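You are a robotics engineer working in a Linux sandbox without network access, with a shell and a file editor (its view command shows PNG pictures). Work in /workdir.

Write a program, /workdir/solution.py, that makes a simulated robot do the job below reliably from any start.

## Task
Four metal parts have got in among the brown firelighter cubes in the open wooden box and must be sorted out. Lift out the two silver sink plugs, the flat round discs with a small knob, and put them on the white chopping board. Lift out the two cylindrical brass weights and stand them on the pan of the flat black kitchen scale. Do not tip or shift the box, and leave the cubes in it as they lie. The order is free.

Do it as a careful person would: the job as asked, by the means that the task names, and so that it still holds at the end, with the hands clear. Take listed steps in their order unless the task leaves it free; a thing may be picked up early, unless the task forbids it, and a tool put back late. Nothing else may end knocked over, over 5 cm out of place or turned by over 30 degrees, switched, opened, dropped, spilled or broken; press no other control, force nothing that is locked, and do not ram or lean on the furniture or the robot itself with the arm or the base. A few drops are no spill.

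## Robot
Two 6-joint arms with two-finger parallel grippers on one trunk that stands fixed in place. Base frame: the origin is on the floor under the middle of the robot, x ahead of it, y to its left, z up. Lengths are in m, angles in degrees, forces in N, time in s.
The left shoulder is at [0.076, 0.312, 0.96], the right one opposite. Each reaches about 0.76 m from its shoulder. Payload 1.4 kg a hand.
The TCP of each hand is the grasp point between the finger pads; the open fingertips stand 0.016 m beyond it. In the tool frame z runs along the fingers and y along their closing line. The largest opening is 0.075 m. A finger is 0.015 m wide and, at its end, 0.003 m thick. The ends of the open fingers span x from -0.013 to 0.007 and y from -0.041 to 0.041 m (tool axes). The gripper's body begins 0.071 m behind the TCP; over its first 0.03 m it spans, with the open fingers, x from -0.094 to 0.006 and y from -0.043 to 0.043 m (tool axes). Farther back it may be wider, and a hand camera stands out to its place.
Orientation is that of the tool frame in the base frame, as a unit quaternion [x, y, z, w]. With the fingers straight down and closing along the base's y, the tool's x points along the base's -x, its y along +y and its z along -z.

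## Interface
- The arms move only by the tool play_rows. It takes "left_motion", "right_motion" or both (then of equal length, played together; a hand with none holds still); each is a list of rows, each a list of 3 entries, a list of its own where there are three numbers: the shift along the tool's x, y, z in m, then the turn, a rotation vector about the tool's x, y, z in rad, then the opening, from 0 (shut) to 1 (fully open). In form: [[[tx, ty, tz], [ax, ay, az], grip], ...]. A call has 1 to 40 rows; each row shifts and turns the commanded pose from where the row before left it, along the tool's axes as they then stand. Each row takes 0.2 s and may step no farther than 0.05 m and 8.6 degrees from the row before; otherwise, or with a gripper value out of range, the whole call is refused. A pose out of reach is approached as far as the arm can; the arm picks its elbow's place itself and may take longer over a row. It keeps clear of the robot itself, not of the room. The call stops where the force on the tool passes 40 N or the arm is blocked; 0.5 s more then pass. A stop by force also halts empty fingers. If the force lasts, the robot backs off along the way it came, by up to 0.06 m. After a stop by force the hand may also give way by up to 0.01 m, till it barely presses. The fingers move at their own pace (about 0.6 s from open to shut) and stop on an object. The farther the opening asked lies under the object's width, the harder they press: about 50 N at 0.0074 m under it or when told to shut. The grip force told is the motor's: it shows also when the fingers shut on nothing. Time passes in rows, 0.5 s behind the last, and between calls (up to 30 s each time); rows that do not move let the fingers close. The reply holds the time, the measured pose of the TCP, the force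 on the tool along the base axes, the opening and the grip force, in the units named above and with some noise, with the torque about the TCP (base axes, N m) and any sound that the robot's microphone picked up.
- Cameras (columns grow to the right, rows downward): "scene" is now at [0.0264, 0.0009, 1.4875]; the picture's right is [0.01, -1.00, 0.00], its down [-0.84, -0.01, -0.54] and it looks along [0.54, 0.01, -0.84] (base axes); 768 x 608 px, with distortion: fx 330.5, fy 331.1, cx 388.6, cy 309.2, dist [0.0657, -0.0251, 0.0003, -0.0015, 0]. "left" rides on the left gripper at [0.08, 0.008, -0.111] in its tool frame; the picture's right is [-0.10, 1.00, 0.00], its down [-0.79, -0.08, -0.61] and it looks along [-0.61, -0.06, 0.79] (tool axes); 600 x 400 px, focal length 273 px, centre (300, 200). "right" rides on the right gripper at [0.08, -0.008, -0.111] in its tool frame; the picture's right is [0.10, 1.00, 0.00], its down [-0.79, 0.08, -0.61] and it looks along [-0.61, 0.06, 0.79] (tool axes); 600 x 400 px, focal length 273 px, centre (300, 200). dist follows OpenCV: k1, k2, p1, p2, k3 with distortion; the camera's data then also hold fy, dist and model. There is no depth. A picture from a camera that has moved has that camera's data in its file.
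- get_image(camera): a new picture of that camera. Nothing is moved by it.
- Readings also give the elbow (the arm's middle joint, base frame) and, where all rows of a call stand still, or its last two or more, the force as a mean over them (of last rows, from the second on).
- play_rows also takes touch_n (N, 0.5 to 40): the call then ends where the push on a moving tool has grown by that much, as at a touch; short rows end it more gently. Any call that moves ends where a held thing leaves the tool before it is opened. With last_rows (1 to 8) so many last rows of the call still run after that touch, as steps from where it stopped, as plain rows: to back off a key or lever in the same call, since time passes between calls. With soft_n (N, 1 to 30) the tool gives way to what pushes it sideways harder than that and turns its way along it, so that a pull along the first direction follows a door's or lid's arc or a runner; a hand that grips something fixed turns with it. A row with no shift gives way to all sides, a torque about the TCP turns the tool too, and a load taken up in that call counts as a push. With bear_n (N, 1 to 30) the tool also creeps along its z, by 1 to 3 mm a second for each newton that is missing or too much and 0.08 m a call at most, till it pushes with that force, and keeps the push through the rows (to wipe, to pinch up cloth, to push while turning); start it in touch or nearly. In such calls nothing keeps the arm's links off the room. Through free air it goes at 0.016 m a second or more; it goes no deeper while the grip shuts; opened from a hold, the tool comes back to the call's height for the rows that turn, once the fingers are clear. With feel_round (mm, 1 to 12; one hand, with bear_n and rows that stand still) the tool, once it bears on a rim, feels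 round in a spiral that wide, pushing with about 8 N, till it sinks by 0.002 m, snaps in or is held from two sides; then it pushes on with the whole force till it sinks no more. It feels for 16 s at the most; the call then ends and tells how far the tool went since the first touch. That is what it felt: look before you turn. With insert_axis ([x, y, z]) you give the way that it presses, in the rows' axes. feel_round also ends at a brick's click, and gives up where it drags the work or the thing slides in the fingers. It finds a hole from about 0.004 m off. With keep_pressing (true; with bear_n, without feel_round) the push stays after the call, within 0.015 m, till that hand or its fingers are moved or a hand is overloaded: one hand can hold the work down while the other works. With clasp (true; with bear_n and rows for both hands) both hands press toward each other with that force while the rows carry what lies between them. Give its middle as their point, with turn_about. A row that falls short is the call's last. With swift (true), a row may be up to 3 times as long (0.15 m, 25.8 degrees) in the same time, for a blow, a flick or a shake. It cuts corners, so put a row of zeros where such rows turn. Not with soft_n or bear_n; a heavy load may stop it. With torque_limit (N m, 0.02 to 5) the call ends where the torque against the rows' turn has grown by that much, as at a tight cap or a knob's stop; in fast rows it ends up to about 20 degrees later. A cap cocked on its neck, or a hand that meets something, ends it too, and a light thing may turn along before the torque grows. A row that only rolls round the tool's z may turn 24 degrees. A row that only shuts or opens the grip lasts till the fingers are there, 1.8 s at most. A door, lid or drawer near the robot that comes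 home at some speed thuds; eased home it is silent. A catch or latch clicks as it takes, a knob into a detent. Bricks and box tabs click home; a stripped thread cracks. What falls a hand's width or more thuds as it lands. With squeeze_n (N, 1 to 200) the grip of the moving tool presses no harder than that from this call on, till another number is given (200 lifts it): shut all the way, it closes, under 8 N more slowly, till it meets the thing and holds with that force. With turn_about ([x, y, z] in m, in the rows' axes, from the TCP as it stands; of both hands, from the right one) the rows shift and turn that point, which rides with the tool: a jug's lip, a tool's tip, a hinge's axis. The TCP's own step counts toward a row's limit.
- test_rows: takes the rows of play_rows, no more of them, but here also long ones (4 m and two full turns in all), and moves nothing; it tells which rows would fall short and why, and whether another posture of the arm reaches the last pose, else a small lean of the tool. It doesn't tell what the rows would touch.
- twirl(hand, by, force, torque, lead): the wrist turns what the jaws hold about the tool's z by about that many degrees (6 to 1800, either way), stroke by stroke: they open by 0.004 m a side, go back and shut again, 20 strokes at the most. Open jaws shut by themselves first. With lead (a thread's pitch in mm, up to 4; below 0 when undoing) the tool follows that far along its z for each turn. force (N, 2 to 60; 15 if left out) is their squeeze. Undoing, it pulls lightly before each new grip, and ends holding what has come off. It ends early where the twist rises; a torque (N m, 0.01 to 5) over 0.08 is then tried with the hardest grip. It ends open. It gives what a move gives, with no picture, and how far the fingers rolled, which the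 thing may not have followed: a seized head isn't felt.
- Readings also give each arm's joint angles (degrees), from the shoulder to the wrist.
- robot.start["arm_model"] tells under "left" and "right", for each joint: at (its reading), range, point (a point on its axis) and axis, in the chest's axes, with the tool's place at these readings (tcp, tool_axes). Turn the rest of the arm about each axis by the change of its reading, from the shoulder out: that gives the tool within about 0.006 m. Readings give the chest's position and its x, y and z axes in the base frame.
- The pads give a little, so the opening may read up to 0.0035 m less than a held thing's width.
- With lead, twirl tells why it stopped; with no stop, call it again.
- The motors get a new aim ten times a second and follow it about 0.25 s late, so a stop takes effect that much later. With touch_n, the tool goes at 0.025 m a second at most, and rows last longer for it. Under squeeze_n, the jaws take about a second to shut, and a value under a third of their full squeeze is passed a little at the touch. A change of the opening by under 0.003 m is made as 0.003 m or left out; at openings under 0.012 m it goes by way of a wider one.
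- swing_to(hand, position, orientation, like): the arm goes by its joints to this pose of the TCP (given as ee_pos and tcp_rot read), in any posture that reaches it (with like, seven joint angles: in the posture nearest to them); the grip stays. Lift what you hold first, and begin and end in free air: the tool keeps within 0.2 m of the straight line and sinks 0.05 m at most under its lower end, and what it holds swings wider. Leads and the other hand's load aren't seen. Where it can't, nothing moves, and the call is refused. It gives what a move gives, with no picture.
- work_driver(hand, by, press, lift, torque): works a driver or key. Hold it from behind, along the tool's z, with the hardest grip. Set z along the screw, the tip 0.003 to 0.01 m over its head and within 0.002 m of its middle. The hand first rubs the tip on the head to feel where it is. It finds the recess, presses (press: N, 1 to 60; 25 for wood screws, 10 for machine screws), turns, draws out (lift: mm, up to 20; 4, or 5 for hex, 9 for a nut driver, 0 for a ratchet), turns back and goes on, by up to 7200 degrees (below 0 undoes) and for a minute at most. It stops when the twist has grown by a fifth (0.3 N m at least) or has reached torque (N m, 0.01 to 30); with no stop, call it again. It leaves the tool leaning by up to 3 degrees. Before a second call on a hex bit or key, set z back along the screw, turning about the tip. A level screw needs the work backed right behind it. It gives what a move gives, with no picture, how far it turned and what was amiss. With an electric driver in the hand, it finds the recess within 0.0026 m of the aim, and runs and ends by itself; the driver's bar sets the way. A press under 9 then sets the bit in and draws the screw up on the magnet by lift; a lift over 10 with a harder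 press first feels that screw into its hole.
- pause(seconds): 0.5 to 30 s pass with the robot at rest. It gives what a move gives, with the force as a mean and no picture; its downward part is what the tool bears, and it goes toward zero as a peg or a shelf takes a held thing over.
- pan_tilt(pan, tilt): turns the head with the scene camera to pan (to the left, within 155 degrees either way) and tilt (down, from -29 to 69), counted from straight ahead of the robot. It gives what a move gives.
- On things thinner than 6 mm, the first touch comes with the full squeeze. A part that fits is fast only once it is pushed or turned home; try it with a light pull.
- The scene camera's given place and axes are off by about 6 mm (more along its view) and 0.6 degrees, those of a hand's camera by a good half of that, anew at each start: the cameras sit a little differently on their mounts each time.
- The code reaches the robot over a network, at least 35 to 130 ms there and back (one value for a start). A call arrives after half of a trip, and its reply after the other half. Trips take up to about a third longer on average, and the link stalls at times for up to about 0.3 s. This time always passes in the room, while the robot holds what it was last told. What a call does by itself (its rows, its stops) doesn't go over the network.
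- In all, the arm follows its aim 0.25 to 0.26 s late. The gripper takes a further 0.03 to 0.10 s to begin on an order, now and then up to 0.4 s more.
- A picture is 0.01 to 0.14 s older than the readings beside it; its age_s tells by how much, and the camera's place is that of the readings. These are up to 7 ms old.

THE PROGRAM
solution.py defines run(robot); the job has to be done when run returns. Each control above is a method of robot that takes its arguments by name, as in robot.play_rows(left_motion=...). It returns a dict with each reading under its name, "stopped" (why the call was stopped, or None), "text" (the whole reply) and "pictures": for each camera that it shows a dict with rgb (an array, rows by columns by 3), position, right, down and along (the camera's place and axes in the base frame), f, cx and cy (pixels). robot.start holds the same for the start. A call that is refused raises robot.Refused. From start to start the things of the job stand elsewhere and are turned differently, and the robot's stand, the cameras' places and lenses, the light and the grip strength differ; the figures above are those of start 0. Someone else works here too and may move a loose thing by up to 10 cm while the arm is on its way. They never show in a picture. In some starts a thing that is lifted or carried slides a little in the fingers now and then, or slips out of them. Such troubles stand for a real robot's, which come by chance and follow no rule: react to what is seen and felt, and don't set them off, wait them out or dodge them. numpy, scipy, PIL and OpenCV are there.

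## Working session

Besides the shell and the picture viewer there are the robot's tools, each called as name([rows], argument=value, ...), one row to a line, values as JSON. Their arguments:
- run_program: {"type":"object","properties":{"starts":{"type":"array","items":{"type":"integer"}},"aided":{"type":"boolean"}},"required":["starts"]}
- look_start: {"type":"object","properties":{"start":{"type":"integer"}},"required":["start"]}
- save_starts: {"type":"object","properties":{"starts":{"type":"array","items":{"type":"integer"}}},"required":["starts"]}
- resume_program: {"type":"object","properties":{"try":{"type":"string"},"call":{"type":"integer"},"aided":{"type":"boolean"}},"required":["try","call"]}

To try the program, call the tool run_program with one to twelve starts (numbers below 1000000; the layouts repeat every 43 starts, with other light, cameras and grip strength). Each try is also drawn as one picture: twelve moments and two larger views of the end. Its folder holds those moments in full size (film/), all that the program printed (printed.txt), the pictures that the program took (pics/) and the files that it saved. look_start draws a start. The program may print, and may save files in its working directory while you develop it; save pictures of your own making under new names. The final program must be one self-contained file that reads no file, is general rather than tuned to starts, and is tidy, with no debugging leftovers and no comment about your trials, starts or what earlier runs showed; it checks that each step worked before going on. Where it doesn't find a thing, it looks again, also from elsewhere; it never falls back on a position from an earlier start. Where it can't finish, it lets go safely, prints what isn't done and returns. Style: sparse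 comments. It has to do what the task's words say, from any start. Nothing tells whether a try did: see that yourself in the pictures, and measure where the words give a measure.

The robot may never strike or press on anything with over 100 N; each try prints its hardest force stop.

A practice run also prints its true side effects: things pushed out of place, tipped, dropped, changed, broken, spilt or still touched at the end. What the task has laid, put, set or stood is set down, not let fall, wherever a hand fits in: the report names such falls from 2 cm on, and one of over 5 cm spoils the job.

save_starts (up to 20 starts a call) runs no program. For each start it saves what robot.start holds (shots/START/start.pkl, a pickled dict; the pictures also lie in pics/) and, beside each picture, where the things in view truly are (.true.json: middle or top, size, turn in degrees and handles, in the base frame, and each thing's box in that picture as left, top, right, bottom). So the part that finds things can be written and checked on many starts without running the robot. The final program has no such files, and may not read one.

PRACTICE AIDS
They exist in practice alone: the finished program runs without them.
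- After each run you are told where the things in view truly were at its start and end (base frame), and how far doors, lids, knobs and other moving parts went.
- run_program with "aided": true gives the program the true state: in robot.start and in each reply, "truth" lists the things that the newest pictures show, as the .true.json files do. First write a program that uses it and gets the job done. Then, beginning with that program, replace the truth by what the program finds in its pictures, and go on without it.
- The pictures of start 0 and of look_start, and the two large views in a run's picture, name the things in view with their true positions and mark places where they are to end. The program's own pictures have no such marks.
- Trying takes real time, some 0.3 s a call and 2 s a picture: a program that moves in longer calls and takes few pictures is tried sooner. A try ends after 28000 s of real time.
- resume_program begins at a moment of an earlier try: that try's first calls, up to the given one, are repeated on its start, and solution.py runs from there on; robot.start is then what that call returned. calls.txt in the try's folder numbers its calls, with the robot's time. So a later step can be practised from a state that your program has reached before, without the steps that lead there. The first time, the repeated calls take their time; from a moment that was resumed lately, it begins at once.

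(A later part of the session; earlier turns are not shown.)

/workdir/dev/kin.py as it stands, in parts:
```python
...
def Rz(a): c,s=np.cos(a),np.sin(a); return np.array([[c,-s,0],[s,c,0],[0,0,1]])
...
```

run_program(starts=[0,6,22], aided=true)

```text
start 0: the program ran to its end; ended at 63 s after 78 calls; force stops 0; side effects: none; picture: runs/009_start0/film.png
truly, at the start (base frame, m): plug middle [0.47, 0.264, 0.93], turned 90.0 degrees; chopping board top [0.675, -0.149, 0.919], turned 90.0 degrees; plug middle [0.51, 0.068, 0.93], turned 90.0 degrees; two hundred gram weight middle [0.49, 0.136, 0.94], turned 90.0 degrees; kitchen scale pan top [0.68, 0.148, 0.928], turned 180.0 degrees; hundred gram weight middle [0.49, 0.196, 0.935], turned 90.0 degrees; firelighter cube middle [0.535, 0.266, 0.926], turned 90.0 degrees; kindling box middle [0.49, 0.166, 0.945], turned -180.0 degrees; chopping board middle [0.675, -0.149, 0.914], turned 87.0 degrees; firelighter cube middle [0.535, 0.196, 0.926], turned 90.0 degrees
truly, at the end (base frame, m): plug middle [0.47, 0.264, 0.93], turned 90.0 degrees; chopping board top [0.675, -0.149, 0.919], turned 90.0 degrees; plug middle [0.51, 0.068, 0.93], turned 90.0 degrees; two hundred gram weight middle [0.49, 0.136, 0.94], turned 90.0 degrees; kitchen scale pan top [0.68, 0.148, 0.928], turned 180.0 degrees; hundred gram weight middle [0.49, 0.196, 0.935], turned 90.0 degrees; firelighter cube middle [0.445, 0.136, 0.926], turned 90.0 degrees; kindling box middle [0.49, 0.166, 0.945], turned -180.0 degrees; firelighter cube middle [0.535, 0.266, 0.926], turned 90.0 degrees; firelighter cube middle [0.535, 0.196, 0.926], turned 90.0 degrees; kitchen scale tare button middle [0.625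, 0.252, 0.929], slid to -0.0 (shut 0.0, open 0.002); kitchen scale middle [0.68, 0.166, 0.919], turned 180.0 degrees
truly, parts that move: kitchen scale tare button slides from 0 (shut) to 2 (open) mm: -0 at the start, -0 to -0 on the way, -0 at the end; island chest top drawer slides from 0 (shut) to 440 (open) mm: 0 at the start, 0 to 0 on the way, 0 at the end; island chest second drawer slides from 0 (shut) to 440 (open) mm: 0 at the start, 0 to 0 on the way, 0 at the end
.5962 -0.2485] None 15.6 [4.3, -2.5, 3.0]
swing left [0.4011 0.237  1.0424] err [ 0.0005 -0.001  -0.0053] [0.1421 0.5758 0.1135] None 17.8 [2.9, -0.1, 0.3]
swing left [0.4087 0.2572 1.0463] err [-0.0015 -0.0008  0.0003] [ 0.1754 -0.6213 -0.5388] None 19.8 [-3.9, -1.4, -3.8]
swing left [0.3821 0.2139 1.1002] err [-0.0009  0.0002  0.0003] [-0.498  -0.3223 -0.3429] None 22.0 [-3.0, 1.6, -3.3]
swing left [0.3716 0.126  1.0779] err [ 0.0015 -0.0005 -0.0011] [ 0.1242  0.2567 -0.1894] None 24.2 [2.0, -0.5, 1.6]
swing left [0.341  0.22   1.1069] err [ 0.0028 -0.0009  0.0008] [ 0.0445 -0.4885  0.0997] None 26.4 [2.0, -2.6, 3.5]
swing left [0.3821 0.1755 1.0614] err [-0.0004  0.0008 -0.0019] [-0.0599 -0.0408 -0.4011] None 28.6 [-0.1, 2.0, -2.2]
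swing left [0.4532 0.2218 1.0269] err [-0.0036  0.0007 -0.0006] [0.4649 0.376  0.1929] None 30.8 [-3.5, -0.4, 0.0]
swing left [0.31 0.3  1.14] err [-0.0004 -0.0013 -0.0003] [-0.014   0.5618 -0.5125] None 33.3 [1.6, 0.6, 4.4]
swing right [0.4256 0.082  1.0423] err [-0.0022 -0.0013  0.0029] [ 0.0837  0.3583 -0.0321] None 34.9 [-0.5, -0.1, 2.1]
swing right [0.3632 0.0823 1.0835] err [-0.0004  0.0016 -0.0071] [-0.7332  0.895   0.5009] None 37.1 [-0.4, -3.0, -4.0]
swing right [0.3704 0.1147 1.0491] err [-0.0011 -0.0001  0.007 ] [ 0.5195 -0.8889  0.3254] None 39.4 [2.4, 3.6, 4.2]
swing right [0.3914 0.0805 1.0694] err [-0.0005  0.0012 -0.0095] [-0.8267  0.7987 -0.4248] None 41.7 [-1.7, -2.6, -2.7]
swing right [0.3287 0.0688 1.0631] err [ 0.0012  0.0029 -0.0033] [0.0423 0.2356 0.4645] None 43.7 [2.9, 5.0, 3.2]
swing right [0.3909 0.0962 1.0367] err [-0.0014 -0.0011 -0.006 ] [-1.1096  0.446  -0.4261] None 46.1 [5.0, 7.5, 3.0]
swing right [0.4114 0.0706 1.043 ] err [ 0.0002  0.0036 -0.0001] [ 0.3773 -0.2824  0.5607] None 48.6 [2.2, 3.2, 1.7]
swing right [0.3215 0.0447 1.1221] err [ 0.0001 -0.0004  0.001 ] [0.1035 0.0585 0.3285] None 51.0 [-4.6, -6.0, -6.0]
swing right [0.4224 0.1296 1.047 ] err [-0.003  -0.0002  0.0016] [ 0.2455  0.5798 -0.065 ] None 53.1 [-5.3, -5.7, -3.7]
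swing right [0.3795 0.0885 1.0278] err [ 0.0017  0.0014 -0.0026] [-0.3146  0.2451  0.3341] None 55.5 [5.3, 5.7, 3.3]
swing right [0.3838 0.0068 1.0796] err [ 0.0014  0.0006 -0.0061] [-0.6137  0.3305 -0.4939] None 57.7 [1.1, 2.0, -0.9]
swing right [0.4528 0.0708 1.0502] err [-0.0009 -0.0022  0.0073] [ 0.3452 -0.4286  0.3882] None 60.1 [-5.6, -6.0, -3.2]
swing right [ 0.31 -0.3   1.14] err [ 0.0053  0.001  -0.0007] [-0.3046 -0.567   0.1109] None 62.8 [1.5, 1.5, 0.0]

start 6: the program ran to its end; ended at 62 s after 78 calls; force stops 0; side effects: none; picture: runs/009_start6/film.png
truly, at the start (base frame, m): plug middle [0.52, 0.21, 0.93], turned 90.0 degrees; chopping board top [0.682, -0.185, 0.919], turned 96.0 degrees; plug middle [0.56, 0.014, 0.93], turned 90.0 degrees; two hundred gram weight middle [0.54, 0.082, 0.94], turned 90.0 degrees; kitchen scale pan top [0.73, 0.094, 0.928], turned -180.0 degrees; hundred gram weight middle [0.54, 0.142, 0.935], turned 90.0 degrees; firelighter cube middle [0.585, 0.212, 0.926], turned 90.0 degrees; kindling box middle [0.54, 0.112, 0.945], turned -180.0 degrees; firelighter cube middle [0.585, 0.142, 0.926], turned 90.0 degrees; kitchen scale tare button middle [0.675, 0.198, 0.929], slid to -0.0 (shut 0.0, open 0.002); chopping board middle [0.682, -0.185, 0.914], turned 93.0 degrees; island chest top drawer middle [0.66, -0.066, 0.785], slid to 0.0 (shut 0.0, open 0.44)
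truly, at the end (base frame, m): plug middle [0.52, 0.21, 0.93], turned 90.0 degrees; chopping board top [0.682, -0.185, 0.919], turned 96.0 degrees; plug middle [0.56, 0.014, 0.93], turned 90.0 degrees; two hundred gram weight middle [0.54, 0.082, 0.94], turned 90.0 degrees; kitchen scale pan top [0.73, 0.094, 0.928], turned -180.0 degrees; hundred gram weight middle [0.54, 0.142, 0.935], turned 90.0 degrees; firelighter cube middle [0.585, 0.212, 0.926], turned 90.0 degrees; kindling box middle [0.54, 0.112, 0.945], turned -180.0 degrees; firelighter cube middle [0.585, 0.142, 0.926], turned 90.0 degrees; kitchen scale tare button middle [0.675, 0.198, 0.929], slid to -0.0 (shut 0.0, open 0.002)
truly, parts that move: kitchen scale tare button slides from 0 (shut) to 2 (open) mm: -0 at the start, -0 to -0 on the way, -0 at the end; island chest top drawer slides from 0 (shut) to 440 (open) mm: 0 at the start, 0 to 0 on the way, 0 at the end; island chest second drawer slides from 0 (shut) to 440 (open) mm: 0 at the start, 0 to 0 on the way, 0 at the end
ne 14.8 [-9.0, 1.6, -8.2]
swing left [0.4428 0.128  1.0618] err [ 0.0007  0.0001 -0.0021] [ 0.0006  0.7117 -0.3876] None 17.0 [6.8, -1.7, 5.3]
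swing left [0.4616 0.2045 1.0903] err [ 0.0014 -0.0005 -0.0032] [0.2581 0.5787 0.2199] None 19.1 [5.7, -1.2, 4.3]
swing left [0.3617 0.1391 1.0321] err [0.0009 0.0003 0.0002] [ 0.3575  0.6901 -0.0357] None 21.6 [3.6, -1.5, 2.6]
swing left [0.4476 0.1618 1.0782] err [-0.0021 -0.001   0.0004] [-0.1851 -0.4377  0.1241] None 24.0 [-6.8, 0.2, -6.4]
swing left [0.4374 0.2019 1.0708] err [-0.0014 -0.0006  0.0017] [ 0.0121 -0.3265 -0.0882] None 26.1 [-8.6, 0.6, -6.2]
swing left [0.4237 0.1654 1.0568] err [ 0.0013  0.0005 -0.0013] [ 0.33    0.4076 -0.1891] None 28.6 [4.7, -0.4, 3.9]
swing left [0.3849 0.1234 1.0477] err [ 0.0005 -0.0002 -0.0013] [ 0.1642  0.6703 -0.1942] None 30.8 [3.6, -2.3, 3.6]
swing left [0.31 0.3  1.14] err [ 0.0014 -0.0004 -0.0021] [ 0.0484  0.2016 -0.1039] None 33.1 [-1.1, -1.4, -4.6]
swing right [ 0.435  -0.0163  1.0887] err [-0.0011 -0.0023 -0.0022] [-0.2887  0.6515 -0.3178] None 34.5 [-4.4, -2.4, -4.0]
swing right [ 0.4857 -0.0075  1.0658] err [-0.004  -0.0017 -0.0011] [-0.2423  0.6815 -0.2242] None 36.5 [-4.4, -1.7, -2.1]
swing right [0.4143 0.0207 1.074 ] err [ 0.0007  0.0016 -0.0024] [-0.4137  0.1986  0.4168] None 38.8 [3.8, 5.2, 3.2]
swing right [0.4554 0.0502 1.0277] err [-0.0021 -0.0007  0.0027] [-0.0244 -0.1615 -0.0648] None 41.1 [-3.2, -2.8, -2.5]
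swing right [0.4244 0.021  1.052 ] err [ 0.0011  0.0027 -0.0004] [-0.0212 -0.1008 -0.1242] None 43.6 [0.9, 2.0, 0.8]
swing right [0.4632 0.0672 1.0329] err [-0.0004 -0.0008  0.0059] [ 0.3102 -0.7248 -0.4493] None 46.1 [-5.6, -4.0, -2.1]
swing right [0.3987 0.071  1.0492] err [ 0.0004  0.0021 -0.0042] [-0.3809  0.3641  0.3937] None 48.4 [1.9, -0.1, -0.7]
swing right [0.4295 0.0537 1.0454] err [-0.0011 -0.0014  0.0027] [ 0.1253 -0.6117 -0.0649] None 50.5 [-6.6, -7.7, -6.6]
swing right [0.47   0.0402 1.0308] err [-0.0001 -0.0008  0.0038] [ 0.1735 -0.4845 -0.1961] None 52.8 [0.1, 1.0, 1.0]
swing right [ 0.453  -0.0158  1.0688] err [ 0.0034  0.0008 -0.0024] [-0.3526 -0.2827 -0.4677] None 54.9 [7.8, 4.6, 4.9]
swing right [0.4334 0.0302 1.0548] err [ 0.0008  0.002  -0.0031] [-0.0755  0.6809  0.1882] None 57.1 [4.9, 3.6, 3.6]
swing right [ 0.4949 -0.0083  1.028 ] err [0.0008 0.0001 0.0065] [ 0.3034 -0.9906 -0.4846] None 59.3 [-1.5, -1.2, -0.7]
swing right [ 0.31 -0.3   1.14] err [0.0035 0.0002 0.003 ] [-0.0414 -0.8232  0.3601] None 62.1 [0.5, -0.4, -0.7]

start 22: the program ran to its end; ended at 66 s after 78 calls; force stops 0; side effects: none; picture: runs/009_start22/film.png
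truly, at the start (base frame, m): plug middle [0.694, 0.194, 0.93], turned 45.0 degrees; chopping board top [0.605, -0.337, 0.919], turned -117.0 degrees; plug middle [0.583, 0.028, 0.93], turned 45.0 degrees; two hundred gram weight middle [0.617, 0.09, 0.94], turned 45.0 degrees; kitchen scale pan top [0.76, -0.036, 0.928], turned 135.0 degrees; hundred gram weight middle [0.66, 0.132, 0.935], turned 45.0 degrees; firelighter cube middle [0.585, 0.122, 0.926], turned 45.0 degrees; kindling box middle [0.639, 0.111, 0.945], turned 135.0 degrees; chopping board middle [0.605, -0.337, 0.914], turned -120.0 degrees; firelighter cube middle [0.692, 0.1, 0.926], turned 45.0 degrees; firelighter cube middle [0.741, 0.15, 0.926], turned 45.0 degrees; island chest top drawer middle [0.632, -0.231, 0.785], slid to 0.0 (shut 0.0, open 0.44); island chest second drawer middle [0.632, -0.231, 0.655], slid to 0.0 (shut 0.0, open 0.44)
truly, at the end (base frame, m): plug middle [0.694, 0.194, 0.93], turned 45.0 degrees; chopping board top [0.605, -0.337, 0.919], turned -117.0 degrees; plug middle [0.583, 0.028, 0.93], turned 45.0 degrees; two hundred gram weight middle [0.617, 0.09, 0.94], turned 45.0 degrees; kitchen scale pan top [0.76, -0.036, 0.928], turned 135.0 degrees; hundred gram weight middle [0.66, 0.132, 0.935], turned 45.0 degrees; chopping board middle [0.605, -0.337, 0.914], turned -120.0 degrees; firelighter cube middle [0.585, 0.122, 0.926], turned 45.0 degrees; kindling box middle [0.639, 0.111, 0.945], turned 135.0 degrees
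truly, parts that move: island chest top drawer slides from 0 (shut) to 440 (open) mm: 0 at the start, 0 to 0 on the way, 0 at the end; island chest second drawer slides from 0 (shut) to 440 (open) mm: 0 at the start, 0 to 0 on the way, 0 at the end; kitchen scale tare button slides from 0 (shut) to 2 (open) mm: -0 at the start, -0 to -0 on the way, -0 at the end
6 -0.4386] None 16.4 [-6.4, 2.4, -2.7]
swing left [0.5155 0.1335 1.0709] err [ 0.0013 -0.0009  0.003 ] [-0.098  -0.3856  0.3646] None 18.9 [5.6, -1.9, 3.2]
swing left [0.523  0.1338 1.0545] err [ 0.0011  0.0002 -0.0036] [ 0.3698  0.7092 -0.3159] None 21.3 [7.8, -2.5, 4.5]
swing left [0.5783 0.1189 1.0288] err [-0.0013 -0.0005  0.0006] [ 0.0521 -0.0383  0.2316] None 23.9 [-10.8, 3.4, -5.9]
swing left [0.477  0.1027 1.0538] err [ 0.0012 -0.0008 -0.0043] [ 0.3414  0.789  -0.1933] None 26.6 [5.1, -3.2, 2.3]
swing left [0.5103 0.1228 1.0425] err [-0.0007  0.0007  0.0029] [ 0.2498 -0.7341 -0.2715] None 28.9 [-6.6, 2.5, -4.9]
swing left [0.5212 0.1571 1.0568] err [ 0.0005 -0.0002 -0.0064] [0.3084 0.9575 0.224 ] None 31.1 [5.4, -1.9, 1.2]
swing left [0.4832 0.114  1.0477] err [ 0.0003 -0.0011 -0.0041] [ 0.4493  1.1271 -0.4292] None 33.5 [3.6, -1.8, 1.4]
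swing left [0.31 0.3  1.14] err [0.0015 0.0003 0.0036] [ 0.     -0.9267  0.    ] None 36.2 [0.1, -0.5, 0.7]
swing right [ 0.5255 -0.0093  1.0887] err [0.0023 0.0002 0.0023] [ 0.4169 -0.9111 -0.488 ] None 37.9 [-8.9, -6.6, -7.1]
swing right [0.5083 0.0303 1.074 ] err [ 0.0014  0.0005 -0.001 ] [0.1858 0.1818 0.123 ] None 40.3 [8.7, 7.5, 6.6]
swing right [0.5095 0.0268 1.0385] err [ 0.0008  0.0014 -0.0073] [-0.6923  0.8645 -0.4336] None 42.7 [8.0, 5.1, 3.6]
swing right [0.5263 0.089  1.0362] err [-0.0009  0.0001 -0.0002] [ 0.2811 -0.1484  0.517 ] None 45.3 [-9.6, -9.9, -5.9]
swing right [0.5007 0.0427 1.0507] err [ 0.0022  0.0007 -0.0003] [-0.192  -0.3296 -0.0524] None 47.5 [1.1, 1.8, 0.2]
swing right [0.5331 0.077  1.0469] err [-0.0009 -0.0012  0.0058] [ 0.3342 -0.4431 -0.537 ] None 49.7 [-8.9, -7.2, -4.9]
swing right [ 0.4895 -0.0035  1.1004] err [-0.0003  0.0012  0.0088] [ 0.709  -0.8961  0.5325] None 52.0 [-7.2, -4.5, -5.1]
swing right [0.5493 0.0182 1.0295] err [0.0014 0.0012 0.0081] [ 0.9555 -1.4573 -0.4326] None 54.3 [-10.1, -5.5, -4.1]
swing right [ 0.5089 -0.0198  1.0387] err [-0.0016  0.0024 -0.0001] [0.1294 0.1935 0.3772] None 56.7 [8.3, 5.6, 6.2]
swing right [0.5524 0.0005 1.0599] err [-0.0009  0.0005 -0.0018] [-0.1099  0.4031 -0.1087] None 59.0 [-5.5, -3.2, -2.4]
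swing right [0.5107 0.0416 1.047 ] err [-0.0007  0.0014 -0.0088] [-0.8079  0.8367  0.6498] None 61.3 [9.1, 9.4, 4.0]
swing right [0.5311 0.0415 1.0454] err [-0.002  -0.001   0.0044] [ 0.248   0.0023 -0.064 ] None 63.6 [-8.8, -5.3, -4.8]
swing right [ 0.31 -0.3   1.14] err [0.0026 0.001  0.0016] [-0.0274 -0.3107  0.8724] None 66.4 [2.7, 1.5, 3.8]
```

```bash
cd /workdir; cat > dev/vis.py <<'E'
import numpy as np, cv2, pickle
from kin import *
def cam(p): return np.array(p['position']),np.array([p['right'],p['down'],p['along']]).T
def proj(P,c,R,p):
    v=(np.asarray(P)-c)@R; z=np.maximum(v[...,2],1e-3)
    return np.stack([p['cx']+p['f']*v[...,0]/z,p['cy']+p['f']*v[...,1]/z],-1)
def rect(hx,hy,z): return np.array([[hx,hy,z],[-hx,hy,z],[-hx,-hy,z],[hx,-hy,z]])
def boxedges():
    E=[]
    for r in (rect(.075,.15,.98),rect(.068,.143,.98),rect(.068,.143,.917)):
        E+=[(r[i],r[(i+1)%4]) for i in range(4)]
    return E
def draw(im,E,c,R,p,col,S=1):
    for a,b in E:
        P=a+(b-a)*np.linspace(0,1,40)[:,None]; P=P[((P-c)@R)[:,2]>0.02]
        for u in proj(P,c,R,p):
            if np.abs(u).max()<5000: cv2.circle(im,(int((u[0]+.5)*S*16-8),int((u[1]+.5)*S*16-8)),14,col,-1,cv2.LINE_AA,4)
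def tile(ims,n):
    ims=list(ims)
    while len(ims)%n: ims.append(ims[0]*0)
    return np.vstack([np.hstack(ims[j:j+n]) for j in range(0,len(ims),n)])
E
cd dev; python3 -c "
from vis import *
ims=[]
for s in (0,6,22):
    box,log=pickle.load(open(f'../runs/009_start{s}/log.pkl','rb'))
    B=Rz(np.radians(box['yaw'])); o=np.r_[box['centre'][:2],0]
    for h,r in log[0:24:4]:
        p=r['pictures'][h]; c,R=cam(p); im=p['rgb'][:,:,::-1].copy()
        draw(im,[(B@a+o,B@b+o) for a,b in boxedges()[:4]],c,R,p,(0,255,0)); ims.append(im[:230][::-1,::-1])
cv2.imwrite('../v/a.jpg',tile(ims,3))
"
```

```text
(no output)
```

View /workdir/v/a.jpg

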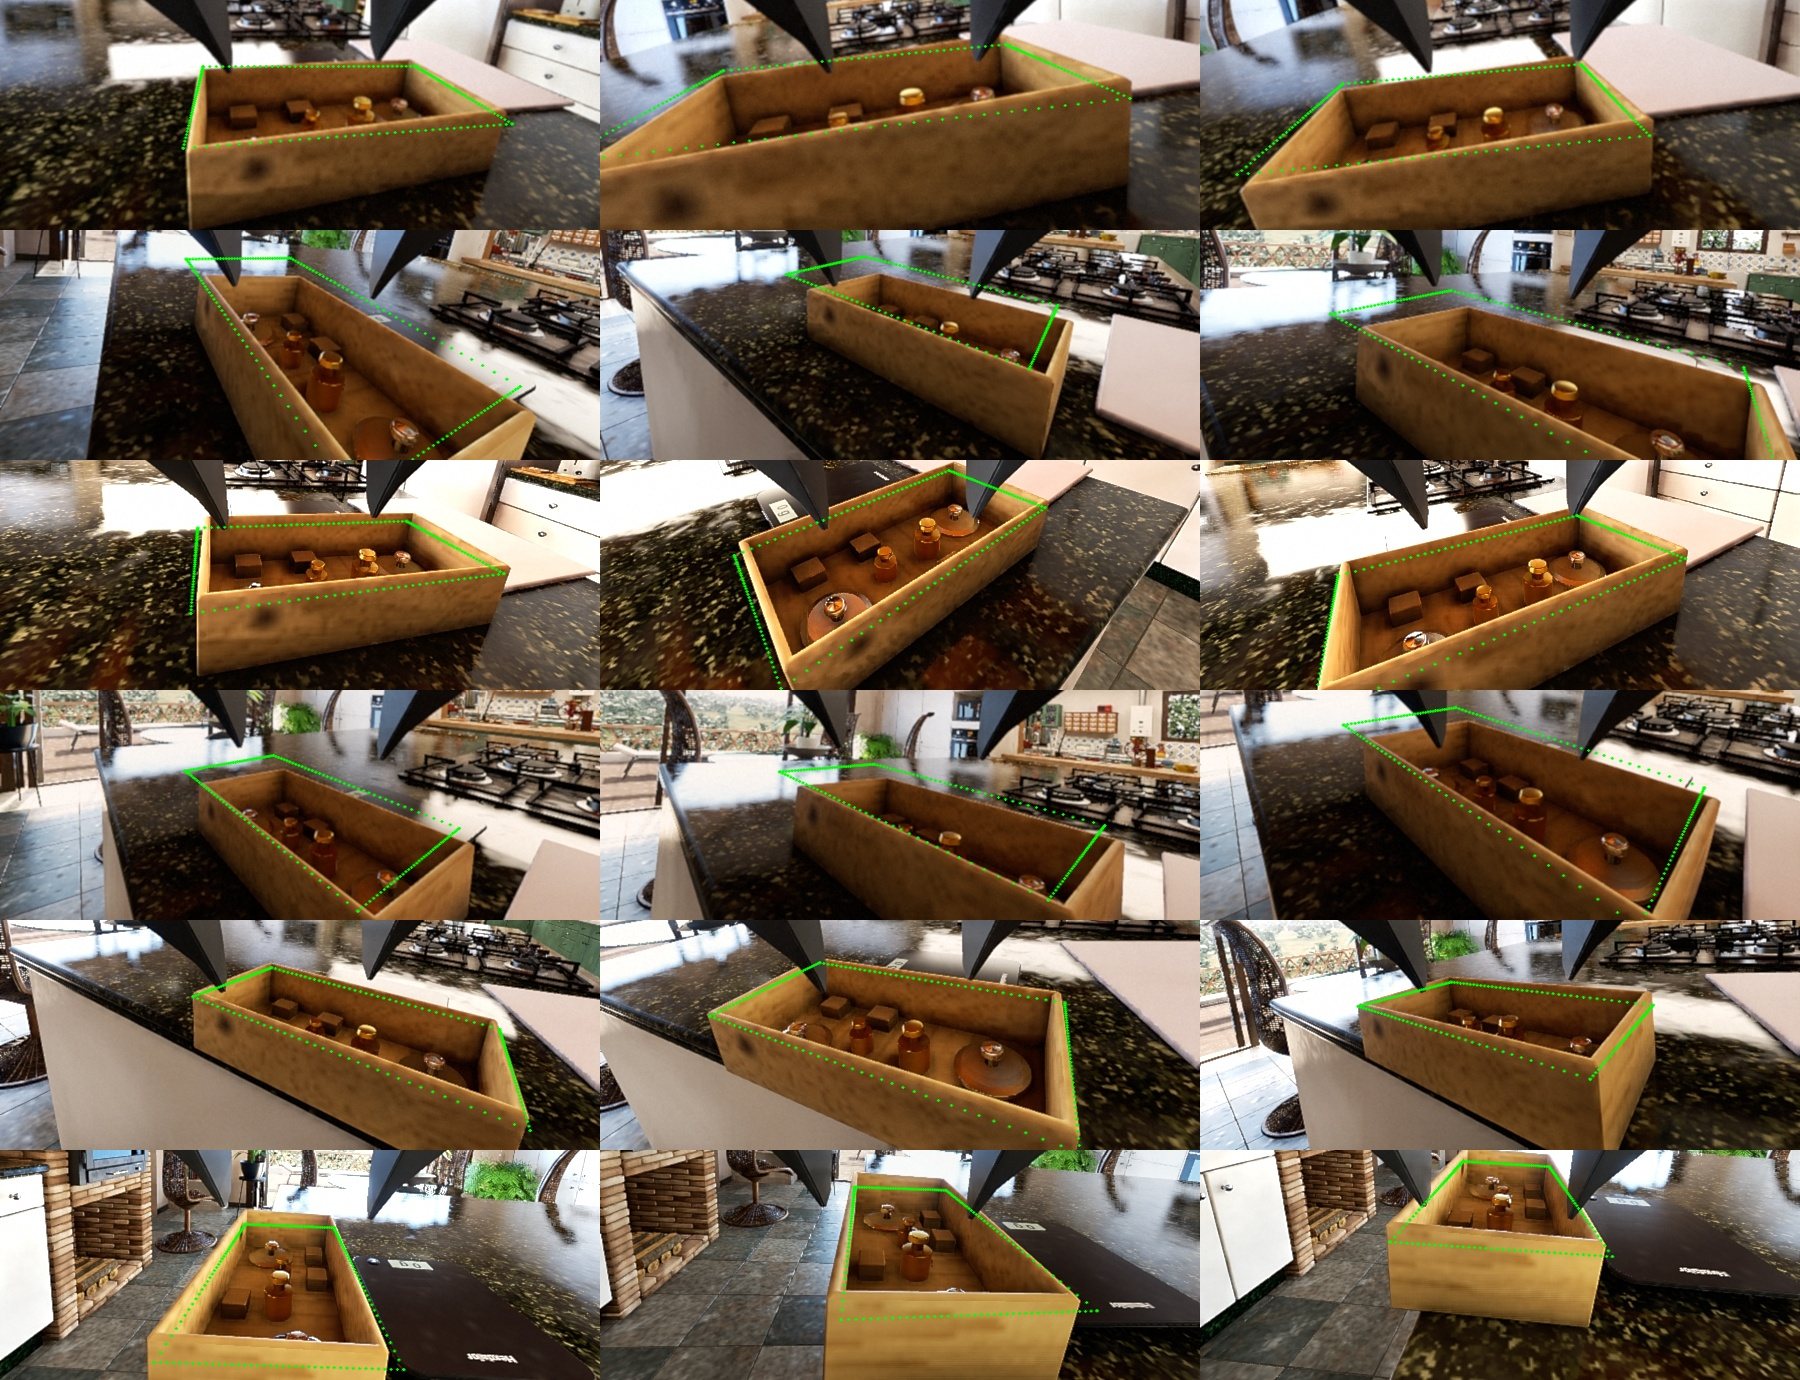

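```bash
cd /workdir/dev; cat > fit.py <<'E'
import numpy as np, cv2
from scipy.spatial.transform import Rotation as Rot
from kin import *
HX,HY,WALL,TOP,RIM,FLOOR=0.075,0.15,0.007,0.91,0.98,0.917
BEV=0.0
def rot(v): return cv2.Rodrigues(np.asarray(v,float))[0]
class View:
    def __init__(s,p):
        s.rgb=p['rgb'].astype(np.float32); s.c=np.array(p['position'],float)
        u,_,vt=np.linalg.svd(np.array([p['right'],p['down'],p['along']],float).T); s.R=u@vt
        s.f,s.o=p['f'],np.array([p['cx'],p['cy']])
        if 'dist' in p:
            K=np.array([[p['f'],0,p['cx']],[0,p['fy'],p['cy']],[0,0,1]]); N=K.copy(); N[1,1]=p['f']
            m=cv2.initUndistortRectifyMap(K,np.array(p['dist'],float),None,N,s.rgb.shape[1::-1],cv2.CV_32FC1)
            s.rgb=cv2.remap(s.rgb,*m,cv2.INTER_CUBIC).clip(0,255)
        s.free=np.ones(s.rgb.shape[:2],np.float32); s.free[:2]=s.free[-2:]=0; s.free[:,:2]=s.free[:,-2:]=0
    def px(s,P):
        v=(np.asarray(P)-s.c)@s.R
        return s.o+s.f*v[...,:2]/np.maximum(v[...,2:],1e-3)
    def ray(s,u):
        u=(np.asarray(u,float)-s.o)/s.f
        return np.concatenate([u,np.ones(u.shape[:-1]+(1,))],-1)@s.R.T
    def hit(s,u,z):
        d=s.ray(u); return s.c+d*((z-s.c[2])/d[...,2:])
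def sample(img,u):
    u=np.asarray(u,np.float32); sh=u.shape[:-1]; n=int(np.prod(sh))
    m=np.zeros((-(-n//1024)*1024,2),np.float32); m[:n]=u.reshape(-1,2).clip(-9,9999)
    o=cv2.remap(img,m.reshape(-1,1024,2),None,cv2.INTER_LINEAR)
    return o.reshape((-1,)+img.shape[2:])[:n].reshape(sh+img.shape[2:])
def woodness(rgb):
    r,g,b=cv2.split(cv2.GaussianBlur(rgb,(0,0),0.8))
    return np.clip((r-b-10)/(0.25*r+12),0,1)*np.clip((r-g)/(0.08*r+3),0,1)
def mask_fingers(v,h,w):
    s=1 if h=='left' else -1
    c=np.array([0.08,0.008*s,-0.111]); al=np.array([-0.61,-0.06*s,0.79]); ri=np.array([-0.10*s,1,0]); al/=np.linalg.norm(al); ri-=al*(al@ri); ri/=np.linalg.norm(ri)
    R=np.array([ri,np.cross(al,ri),al]).T
    for g in(-1,1):
        P=np.array([[x,g*(w/2+y),z] for x,y,z in((0.007,-.003,.02),(0.007,.008,.02),(-.012,-.003,.02),(-.012,.008,.02),(.008,.036,-.06),(.008,-.003,-.06),(-.08,-.004,-.06),(-.08,.036,-.06))])
        q=(P-c)@R; u=v.o+v.f*q[:,:2]/q[:,2:]
        cv2.fillConvexPoly(v.free,cv2.convexHull(u.round().astype(np.int32)),0)
    v.free[275:]=0
def box_edges(eye,step=0.005):
    """points, directions toward the bright/wood side are returned as a second point set"""
    out=[]
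    cs=np.array([[1,1],[-1,1],[-1,-1],[1,-1]]); H=np.array([HX,HY])
    def add(a,b,kind,inward):
        a,b=np.array(a),np.array(b); L=np.linalg.norm(b-a); n=int(L/step)
        t=np.linspace(0.006/L,1-0.006/L,n)[:,None]
        out.append(np.hstack([a+(b-a)*t,np.tile(np.r_[(b-a)/L,inward,kind],(n,1))]))
    ns=[(cs[i]+cs[(i+1)%4])/2 for i in range(4)]
    front=[eye[:2]@n>H@np.abs(n) for n in ns]
    for i in range(4):
        a,b,n=cs[i],cs[(i+1)%4],ns[i]
        if front[i]:
            add([*(a*H),TOP],[*(b*H),TOP],1,[0,0,1])
        else:
            add([*(a*(H-BEV)),RIM-BEV],[*(b*(H-BEV)),RIM-BEV],0,[*-n,-1])
        if eye[:2]@n>H@np.abs(n)-WALL:
            add([*(a*(H-WALL+BEV)),RIM-BEV],[*(b*(H-WALL+BEV)),RIM-BEV],2,[*n,-1])
        if front[i]!=front[i-1]:
            add([*(a*(H-BEV)),TOP],[*(a*(H-BEV)),RIM],3,[*-a,0])
    E=np.vstack(out)
    return E[:,:3],E[:,3:6],E[:,6:9],E[:,9].astype(int)
def normals(v,P,D,I):
    u=v.px(P); t=v.px(P+1e-4*D)-u; n=np.stack([-t[:,1],t[:,0]],1); n/=np.linalg.norm(n,axis=1,keepdims=True)+1e-12
    return u,n*np.sign(((v.px(P+1e-4*I)-u)*n).sum(1))[:,None]
def measure(v,W,L,u,n,kind,rng):
    s=np.arange(-rng-4,rng+4.01,0.5); t=np.stack([-n[:,1],n[:,0]],1)
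    U=u[:,None,None]+s[None,:,None,None]*n[:,None,None]+np.array([-2,0,2])[None,None,:,None]*t[:,None,None]
    w=sample(W,U).mean(2); c=sample(v.rgb,U).mean(2); l=sample(L,U).mean(2); f=sample(v.free,U).min(2)
    k=np.arange(8,len(s)-8)
    box=lambda a,i,j:np.mean([a[:,k+m] for m in range(i,j+1)],0)
    grad=np.linalg.norm(c[:,k+1]-c[:,k-1],axis=2)/(np.linalg.norm(c[:,k],axis=2)+40)
    dw=np.clip(box(w,3,8)-box(w,-8,-3),0,1)
    dl=np.clip(box(l,2,4)-box(l,-4,-2),0,0.5)*2*box(w,2,5)
    sc=np.where((kind==2)[:,None],dl,dw)*np.sqrt(grad)*(box(f,-7,7)>0.99)*np.exp(-0.5*(s[k]/rng)**2)
    j=sc.argmax(1); i=np.arange(len(u))
    g=np.linalg.norm(c[:,2:]-c[:,:-2],axis=2)
    win=(k[j]-1)[:,None]+np.arange(-4,5); gw=np.take_along_axis(g,win,1); gw=np.clip(gw-0.5*gw.max(1,keepdims=True),0,None)+1e-9
    off=(s[win+1]*gw).sum(1)/gw.sum(1)
    return off,np.clip(sc[i,j]/0.15,0,1)*(sc[i,j]>0.03),sample(v.free,u)>0.99
def fit_view(v,pivot,B,o,sr=np.radians(4),st=0.012,coarse=8):
    """Correct v's pose (in place) so that the box at B,o fits; returns the information matrix."""
    W=woodness(v.rgb); L=np.log(cv2.GaussianBlur(v.rgb,(0,0),0.6)@np.float32([.5,.5,0])+12)
    c0,R0=v.c.copy(),v.R.copy()
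    def setp(x):
        Q=rot(x[:3]); v.R=Q@R0; v.c=pivot+Q@(c0-pivot)+x[3:]
    def edges():
        P,D,I,k=box_edges(B.T@(v.c-o)); P=P@B.T+o; m=((P-v.c)@v.R)[:,2]>0.03
        return P[m],D[m]@B.T,I[m]@B.T,k[m]
    x=np.zeros(6)
    if coarse:
        P,D,I,k=edges(); u,n=normals(v,P,D,I); m=k!=2; u,n=u[m],n[m]; d=v.ray(u)@v.R
        Wb=cv2.GaussianBlur(W,(0,0),2); g=np.radians(np.arange(-coarse,coarse+.1,0.8))
        rv=np.stack(np.meshgrid(g,g,np.radians([-6,-3,0,3,6])),-1).reshape(-1,3)
        q=np.einsum('kji,nj->kni',Rot.from_rotvec(rv).as_matrix(),d); U=v.o+v.f*q[...,:2]/q[...,2:]
        fr=sample(v.free,U+5*n)*sample(v.free,U-5*n)
        sc=((sample(Wb,U+5*n)-sample(Wb,U-5*n)-0.1)*fr).sum(1)
        r=R0@rv[sc.argmax()]; x=np.r_[r,(c0-pivot)-rot(r)@(c0-pivot)]
    Pi=np.diag([sr**-2]*3+[st**-2]*3)
    for rng in (14,10,6,4,3,3):
        setp(x); P,D,I,k=edges(); u,n=normals(v,P,D,I)
        off,wt,vis=measure(v,W,L,u,n,k,rng); tgt=u+off[:,None]*n
        wt=wt*np.where(k==1,0.4,1)
        for it in range(5):
            setp(x); u1=v.px(P); r=((tgt-u1)*n).sum(1); J=np.zeros((len(P),6))
            for a in range(6):
                setp(x+1e-5*np.eye(6)[a]); J[:,a]=((v.px(P)-u1)*n).sum(1)/1e-5
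            w=wt/(1+(r/(0.2*rng))**2)**2/1.5**2
            H=J.T@(w[:,None]*J); x=x+np.linalg.solve(H+Pi,J.T@(w*r)-Pi@x)
    setp(x); good=(np.abs(r)<1.2)&(wt>0.1)
    return dict(x=x,H=H,q=good.sum()/max(1,vis.sum()),n=good.sum(),r=r,k=k,good=good,tgt=tgt,vis=vis,P=P)
E
cat > t1.py <<'E'
import fit,sys,time
from fit import *
from vis import tile
import pickle
np.set_printoptions(precision=1,suppress=True,linewidth=200)
ims=[];res={}
for s in (0,6,22):
    box,log=pickle.load(open(f'../runs/009_start{s}/log.pkl','rb'))
    B=Rz(np.radians(box['yaw'])); o=np.r_[box['centre'][:2],0]
    for i,(h,r) in enumerate(log):
        v=View(r['pictures'][h]); mask_fingers(v,h,r[h+'_width']); t=time.time()
        F=fit_view(v,np.array(r[h+'_ee_pos']),B,o)
        Rt=Rot.from_quat(r[h+'_tcp_rot']).as_matrix(); x=F['x']; sd=np.sqrt(np.diag(np.linalg.inv(F['H'])))
        res.setdefault((s,h),[]).append((r[h+'_joint angles'],np.array(r[h+'_ee_pos']),Rt,x,F['H'],F['q']))
        if s!=6 and i%2==0: print(s,h[0],'rot(tool)',np.degrees(Rt.T@x[:3]),'t(tool)',Rt.T@x[3:]*1e3,'t',x[3:]*1e3,'sd',np.degrees(sd[:3]),sd[3:]*1e3,'q %.2f'%F['q'],F['n'],np.array([np.median(F['r'][F['good']&(F['k']==j)]) if (F['good']&(F['k']==j)).any() else 0 for j in range(4)]),'%.2f'%(time.time()-t))
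        if i%4==0:
            im=(v.rgb*(0.6+0.4*v.free[...,None]))[:,:,::-1].astype(np.uint8).copy()
            for u,g in zip(v.px(F['P']),F['good']):
                if np.abs(u).max()<2000: cv2.circle(im,tuple((u*16).astype(int)),14,(0,255,0) if g else (0,0,255),-1,cv2.LINE_AA,4)
            ims.append(im[:230][::-1,::-1])
cv2.imwrite('../v/a.jpg',tile(ims,3)); pickle.dump(res,open('res1.pkl','wb'))
E
python3 t1.py
```

```text
Traceback (most recent call last):
  File "/workdir/dev/t1.py", line 11, in <module>
    v=View(r['pictures'][h]); mask_fingers(v,h,r[h+'_width']); t=time.time()
                                               ~^^^^^^^^^^^^
KeyError: 'left_width'
```

View /workdir/v/a.jpg

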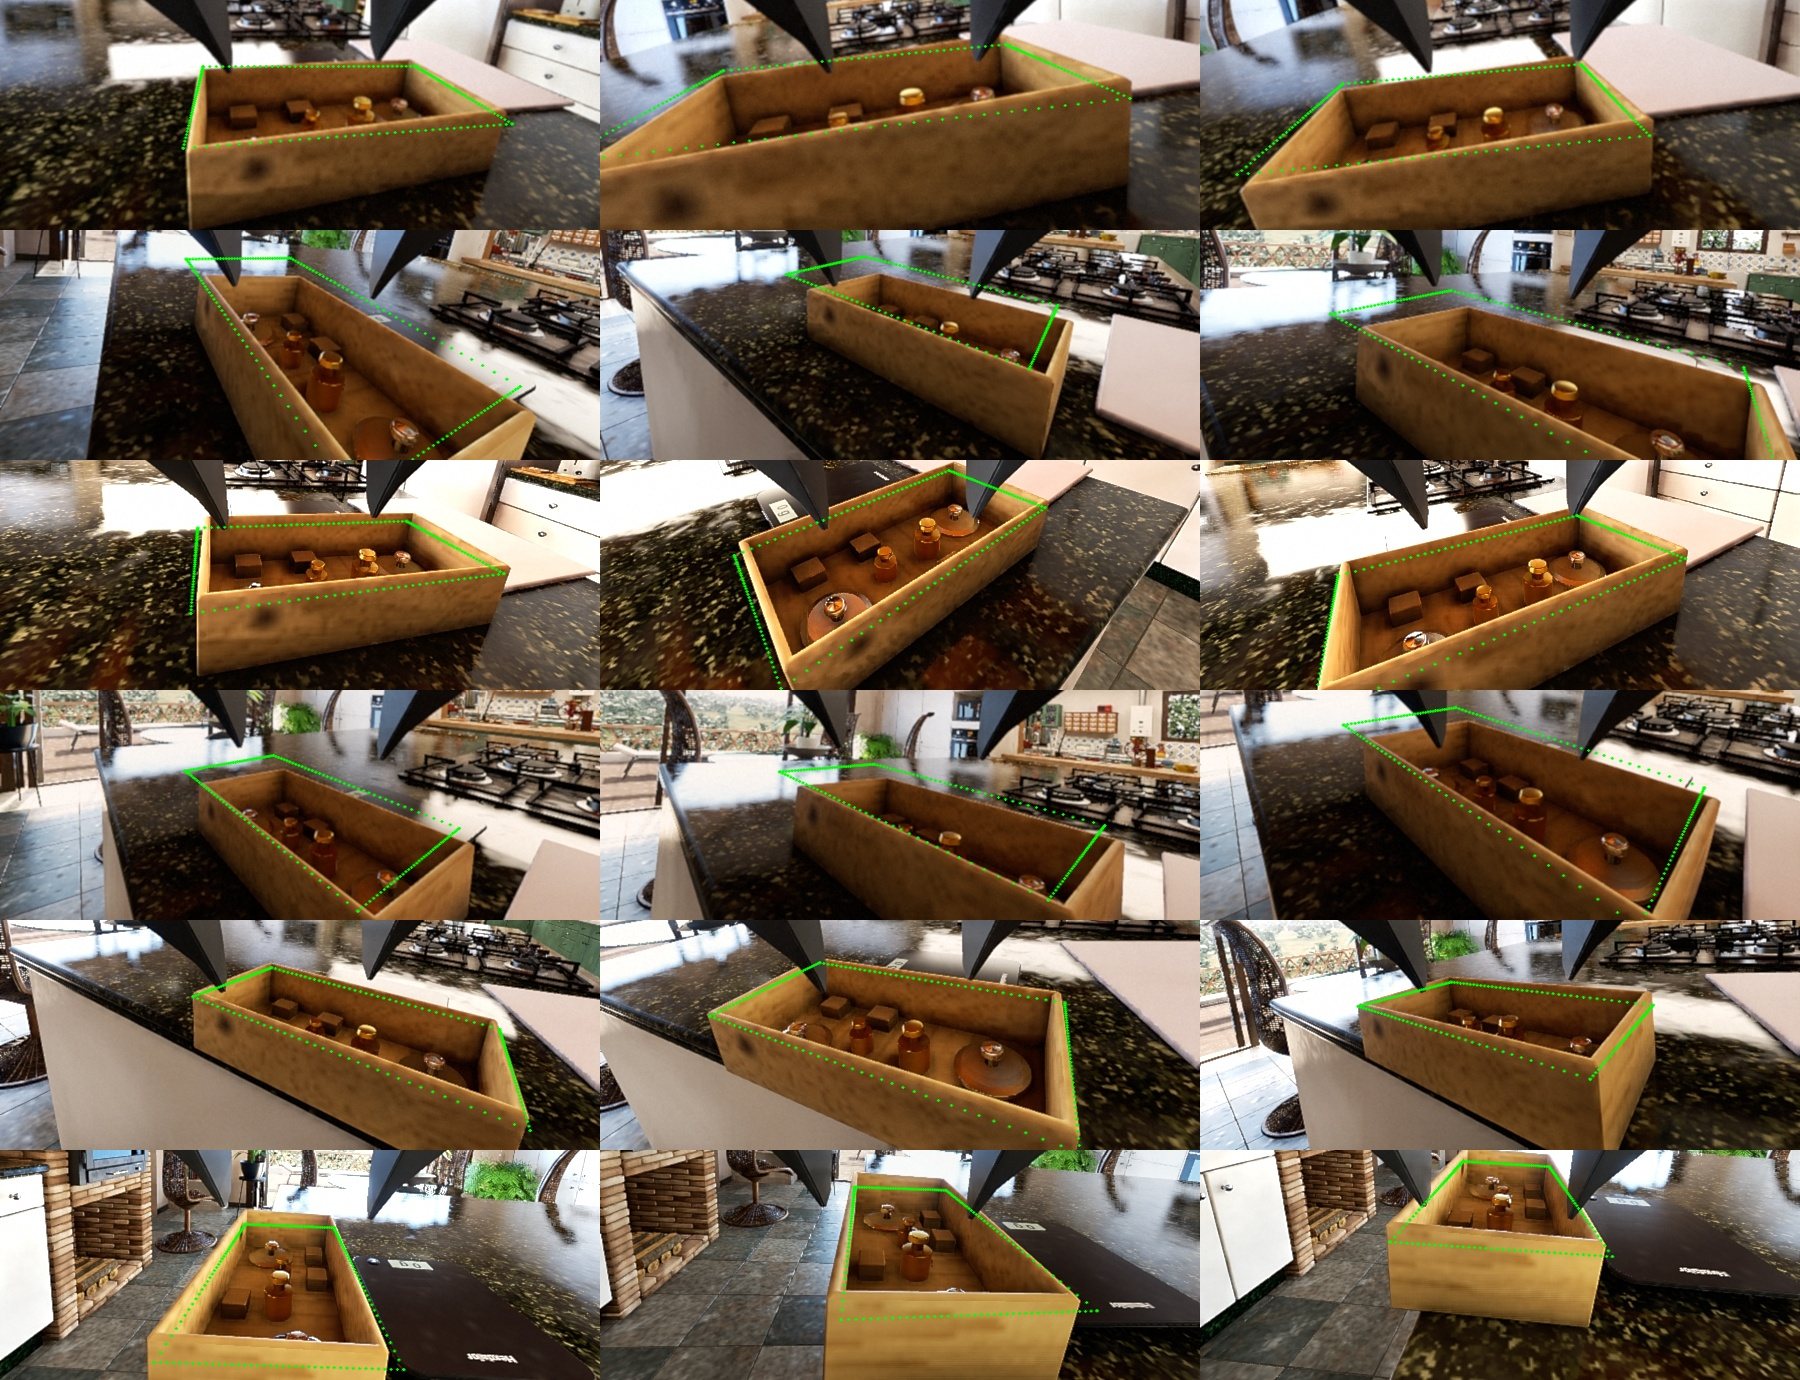

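```bash
cd /workdir/dev; python3 - <<'E'
import pickle,numpy as np
from scipy.spatial.transform import Rotation as Rot
np.set_printoptions(precision=4,suppress=True,linewidth=200)
box,log=pickle.load(open('../runs/009_start0/log.pkl','rb')); print(log[0][1].keys(), log[0][1]['text'])
for h in ('left','right'):
    A=[];fs=[]
    for i in range(43):
        s=pickle.load(open(f'../shots/{i}/start.pkl','rb')); p=s['pictures'][h]
        R=Rot.from_quat(s[h+'_tcp_rot']).as_matrix()
        A.append(np.r_[R.T@(p['position']-s[h+'_ee_pos']),R.T@p['right'],R.T@p['down'],R.T@p['along'],p['f'],p['cx'],p['cy'],'dist' in p])
    A=np.array(A); print(A.mean(0));print(A.std(0))
E
```

```text
dict_keys(['stopped', 'text', 'taken', 'truth', 'pictures']) taken
[  0.0804   0.0079  -0.1113  -0.098    0.9952  -0.0001  -0.787   -0.0775  -0.612   -0.6091  -0.0599   0.7908 272.9    300.     200.       0.    ]
[0.0004 0.0003 0.0002 0.001  0.0001 0.0011 0.0007 0.0011 0.0009 0.0009 0.0011 0.0007 0.     0.     0.     0.    ]
[  0.0804  -0.0078  -0.1104   0.0975   0.9952   0.0001  -0.787    0.0772  -0.6122  -0.6092   0.0596   0.7907 272.9    300.     200.       0.    ]
[0.0003 0.0002 0.0002 0.001  0.0001 0.0012 0.0007 0.001  0.0009 0.0008 0.0012 0.0007 0.     0.     0.     0.    ]
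```

```bash
cd /workdir/dev; cat >> fit.py <<'E'
def mount(h):
    s=1 if h=='left' else -1
    ri=np.array([-0.0978*s,0.9952,0]); al=np.array([-0.6091,-0.0598*s,0.7908]); al/=np.linalg.norm(al); ri-=al*(al@ri); ri/=np.linalg.norm(ri)
    return np.array([0.0804,0.0079*s,-0.1113 if s>0 else -0.1104]),np.array([ri,np.cross(al,ri),al]).T
def tool_of(v,h):
    c,M=mount(h); R=v.R@M.T
    return v.c-R@c,R
E
python3 - <<'E'
s=open('t1.py').read()
s=s.replace("mask_fingers(v,h,r[h+'_width']);","mask_fingers(v,h,0.075); pt,Rt=tool_of(v,h);").replace("np.array(r[h+'_ee_pos'])","pt").replace("Rt=Rot.from_quat(r[h+'_tcp_rot']).as_matrix(); ","").replace("r[h+'_joint angles']","ik(h,pt,Rt)")
open('t1.py','w').write(s)
E
python3 t1.py
```

```text
0 l rot(tool) [0.2 1.3 2.8] t(tool) [-1.6  1.6  0.8] t [2.  1.3 0.1] sd [0.2 0.2 0.3] [1.1 1.  0.9] q 0.85 206 [ 0.   0.3  0.1 -0.2] 0.10
0 l rot(tool) [-1.4  0.7  3.2] t(tool) [ 2.3 -3.2 -0.4] t [-2.5 -2.7 -1.3] sd [0.2 0.2 0.4] [0.7 1.5 0.6] q 0.79 187 [ 0.1  0.2 -0.1 -0.2] 0.08
0 l rot(tool) [-0.3  1.7  3.9] t(tool) [-0.   4.1  2.4] t [ 1.7  4.1 -1.7] sd [0.2 0.2 0.4] [0.4 1.4 0.3] q 0.89 166 [ 0.1  0.1 -0.  -0.2] 0.09
0 l rot(tool) [1.2 1.1 3.1] t(tool) [-2.9  2.2  2.4] t [ 4.3  0.5 -0.6] sd [0.1 0.2 0.2] [0.6 0.4 0.6] q 0.81 195 [ 0.   0.2  0.  -0.1] 0.08
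0 l rot(tool) [-0.1  0.6  4.1] t(tool) [0.6 4.5 2.9] t [ 1.3  4.5 -2.7] sd [0.3 0.2 0.4] [0.7 2.1 0.6] q 0.74 159 [ 0.  0. -0. -0.] 0.08
0 l rot(tool) [0.  1.6 3.1] t(tool) [-2.8  3.   1.2] t [ 3.6  2.2 -0.2] sd [0.3 0.2 0.3] [0.4 1.4 0.5] q 0.96 211 [-0.   0.3  0.  -0.1] 0.08
0 r rot(tool) [ 0.7 -3.2 -1.4] t(tool) [ -4.6  15.5 -12.6] t [-15.8   6.5  11.3] sd [0.1 0.2 0.2] [0.5 0.4 0.7] q 0.95 190 [ 0.2  0.2  0.  -0.2] 0.08
0 r rot(tool) [-1.3 -4.8 -1.9] t(tool) [ 0.9 20.3 -4.1] t [-14.4  14.6   2.8] sd [0.4 0.3 0.7] [1.7 2.4 1.6] q 0.55 115 [ 0.  0. -0.  0.] 0.08
0 r rot(tool) [-0.8 -3.9 -0.7] t(tool) [  4.5  20.2 -14. ] t [-21.   10.7   8.2] sd [0.1 0.2 0.2] [1.  0.8 0.8] q 0.94 245 [-0.   0.9 -0.   0.1] 0.08
0 r rot(tool) [-0.8 -3.  -0.8] t(tool) [  0.3  18.1 -15.3] t [-18.8   8.4  11.7] sd [0.1 0.2 0.2] [0.6 0.4 0.4] q 0.87 217 [0.1 0.1 0.1 0. ] 0.08
0 r rot(tool) [-1.4 -3.6 -0.9] t(tool) [  6.2   9.7 -20.6] t [-21.2  -2.3  10. ] sd [0.3 0.2 0.5] [1.1 3.1 0.9] q 0.83 163 [-0.   0.1  0.  -0.3] 0.08
0 r rot(tool) [ 1.1 -2.9 -2.2] t(tool) [ -7.1  13.3 -12.5] t [-13.6   2.6  13.8] sd [0.1 0.2 0.2] [0.6 0.5 0.7] q 0.97 232 [-0.   0.1  0.   0. ] 0.08
22 l rot(tool) [0.  1.  1.1] t(tool) [2.2 1.9 1.5] t [-0.5  1.7 -2.8] sd [0.1 0.2 0.3] [0.7 1.4 0.8] q 0.92 207 [-0.   0.9  0.   0.1] 0.07
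22 l rot(tool) [1.2 1.5 1.7] t(tool) [0.6 1.7 1. ] t [ 0.7  1.6 -1.1] sd [0.2 0.3 0.4] [1.  1.4 0.5] q 0.92 215 [-0.1  0.7  0.1  0. ] 0.07
22 l rot(tool) [0.1 1.8 1.8] t(tool) [1.6 0.9 2.5] t [ 0.3  0.8 -2.9] sd [0.2 0.3 0.3] [0.4 1.1 1. ] q 0.88 180 [-0.   1.1  0.   0.1] 0.08
22 l rot(tool) [-0.3  1.2  1.9] t(tool) [2.6 2.9 3.4] t [ 0.8  2.4 -4.5] sd [0.1 0.1 0.1] [0.3 0.5 0.4] q 0.92 215 [0.  0.3 0.  0. ] 0.07
22 l rot(tool) [0.1 1.2 2.4] t(tool) [2.5 4.3 2.4] t [ 0.1  4.3 -3.5] sd [0.1 0.1 0.2] [0.5 0.6 0.5] q 0.97 255 [ 0.1  0.4  0.1 -0.3] 0.07
22 l rot(tool) [0.3 1.3 1.8] t(tool) [2.8 1.6 2.6] t [ 0.1  1.6 -3.9] sd [0.1 0.2 0.2] [0.3 0.8 0.5] q 0.93 207 [ 0.   0.9  0.  -0. ] 0.07
22 r rot(tool) [ 0.6  2.5 -1.4] t(tool) [ 5.1 -5.4  4.4] t [ 3.1 -4.3 -6.8] sd [0.3 0.3 0.1] [0.7 0.7 0.4] q 0.89 164 [-0.   0.   0.   0.1] 0.07
22 r rot(tool) [ 0.4  2.6 -1.6] t(tool) [ 7.2 -5.9  5.3] t [ 3.7 -4.7 -9. ] sd [0.2 0.2 0.2] [0.4 0.4 0.2] q 0.90 152 [ 0.1  0.  -0.1 -0.1] 0.07
22 r rot(tool) [ 0.8  2.4 -1.9] t(tool) [ 5.7 -7.3  4.8] t [ 3.1 -6.7 -7.3] sd [0.2 0.2 0.1] [0.4 0.5 0.4] q 0.95 168 [-0.   0.   0.2  0.2] 0.07
22 r rot(tool) [ 0.6  2.2 -2.1] t(tool) [ 3.3 -5.7  5.1] t [ 3.9 -4.3 -5.9] sd [0.2 0.3 0.1] [0.6 1.  0.7] q 0.98 180 [-0.   0.  -0.   0.5] 0.07
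22 r rot(tool) [ 0.3  2.6 -1.7] t(tool) [ 5.4 -4.1  3.9] t [ 1.4 -4.2 -6.4] sd [0.2 0.2 0.2] [0.6 0.5 0.4] q 0.81 142 [ 0.   0.4  0.  -0.1] 0.07
22 r rot(tool) [ 0.9  2.  -2.6] t(tool) [ 5.6 -5.9  6.1] t [ 3.1 -5.1 -8.2] sd [0.2 0.1 0.1] [0.3 0.3 0.3] q 0.96 202 [ 0.1  0.1  0.  -0. ] 0.08
```

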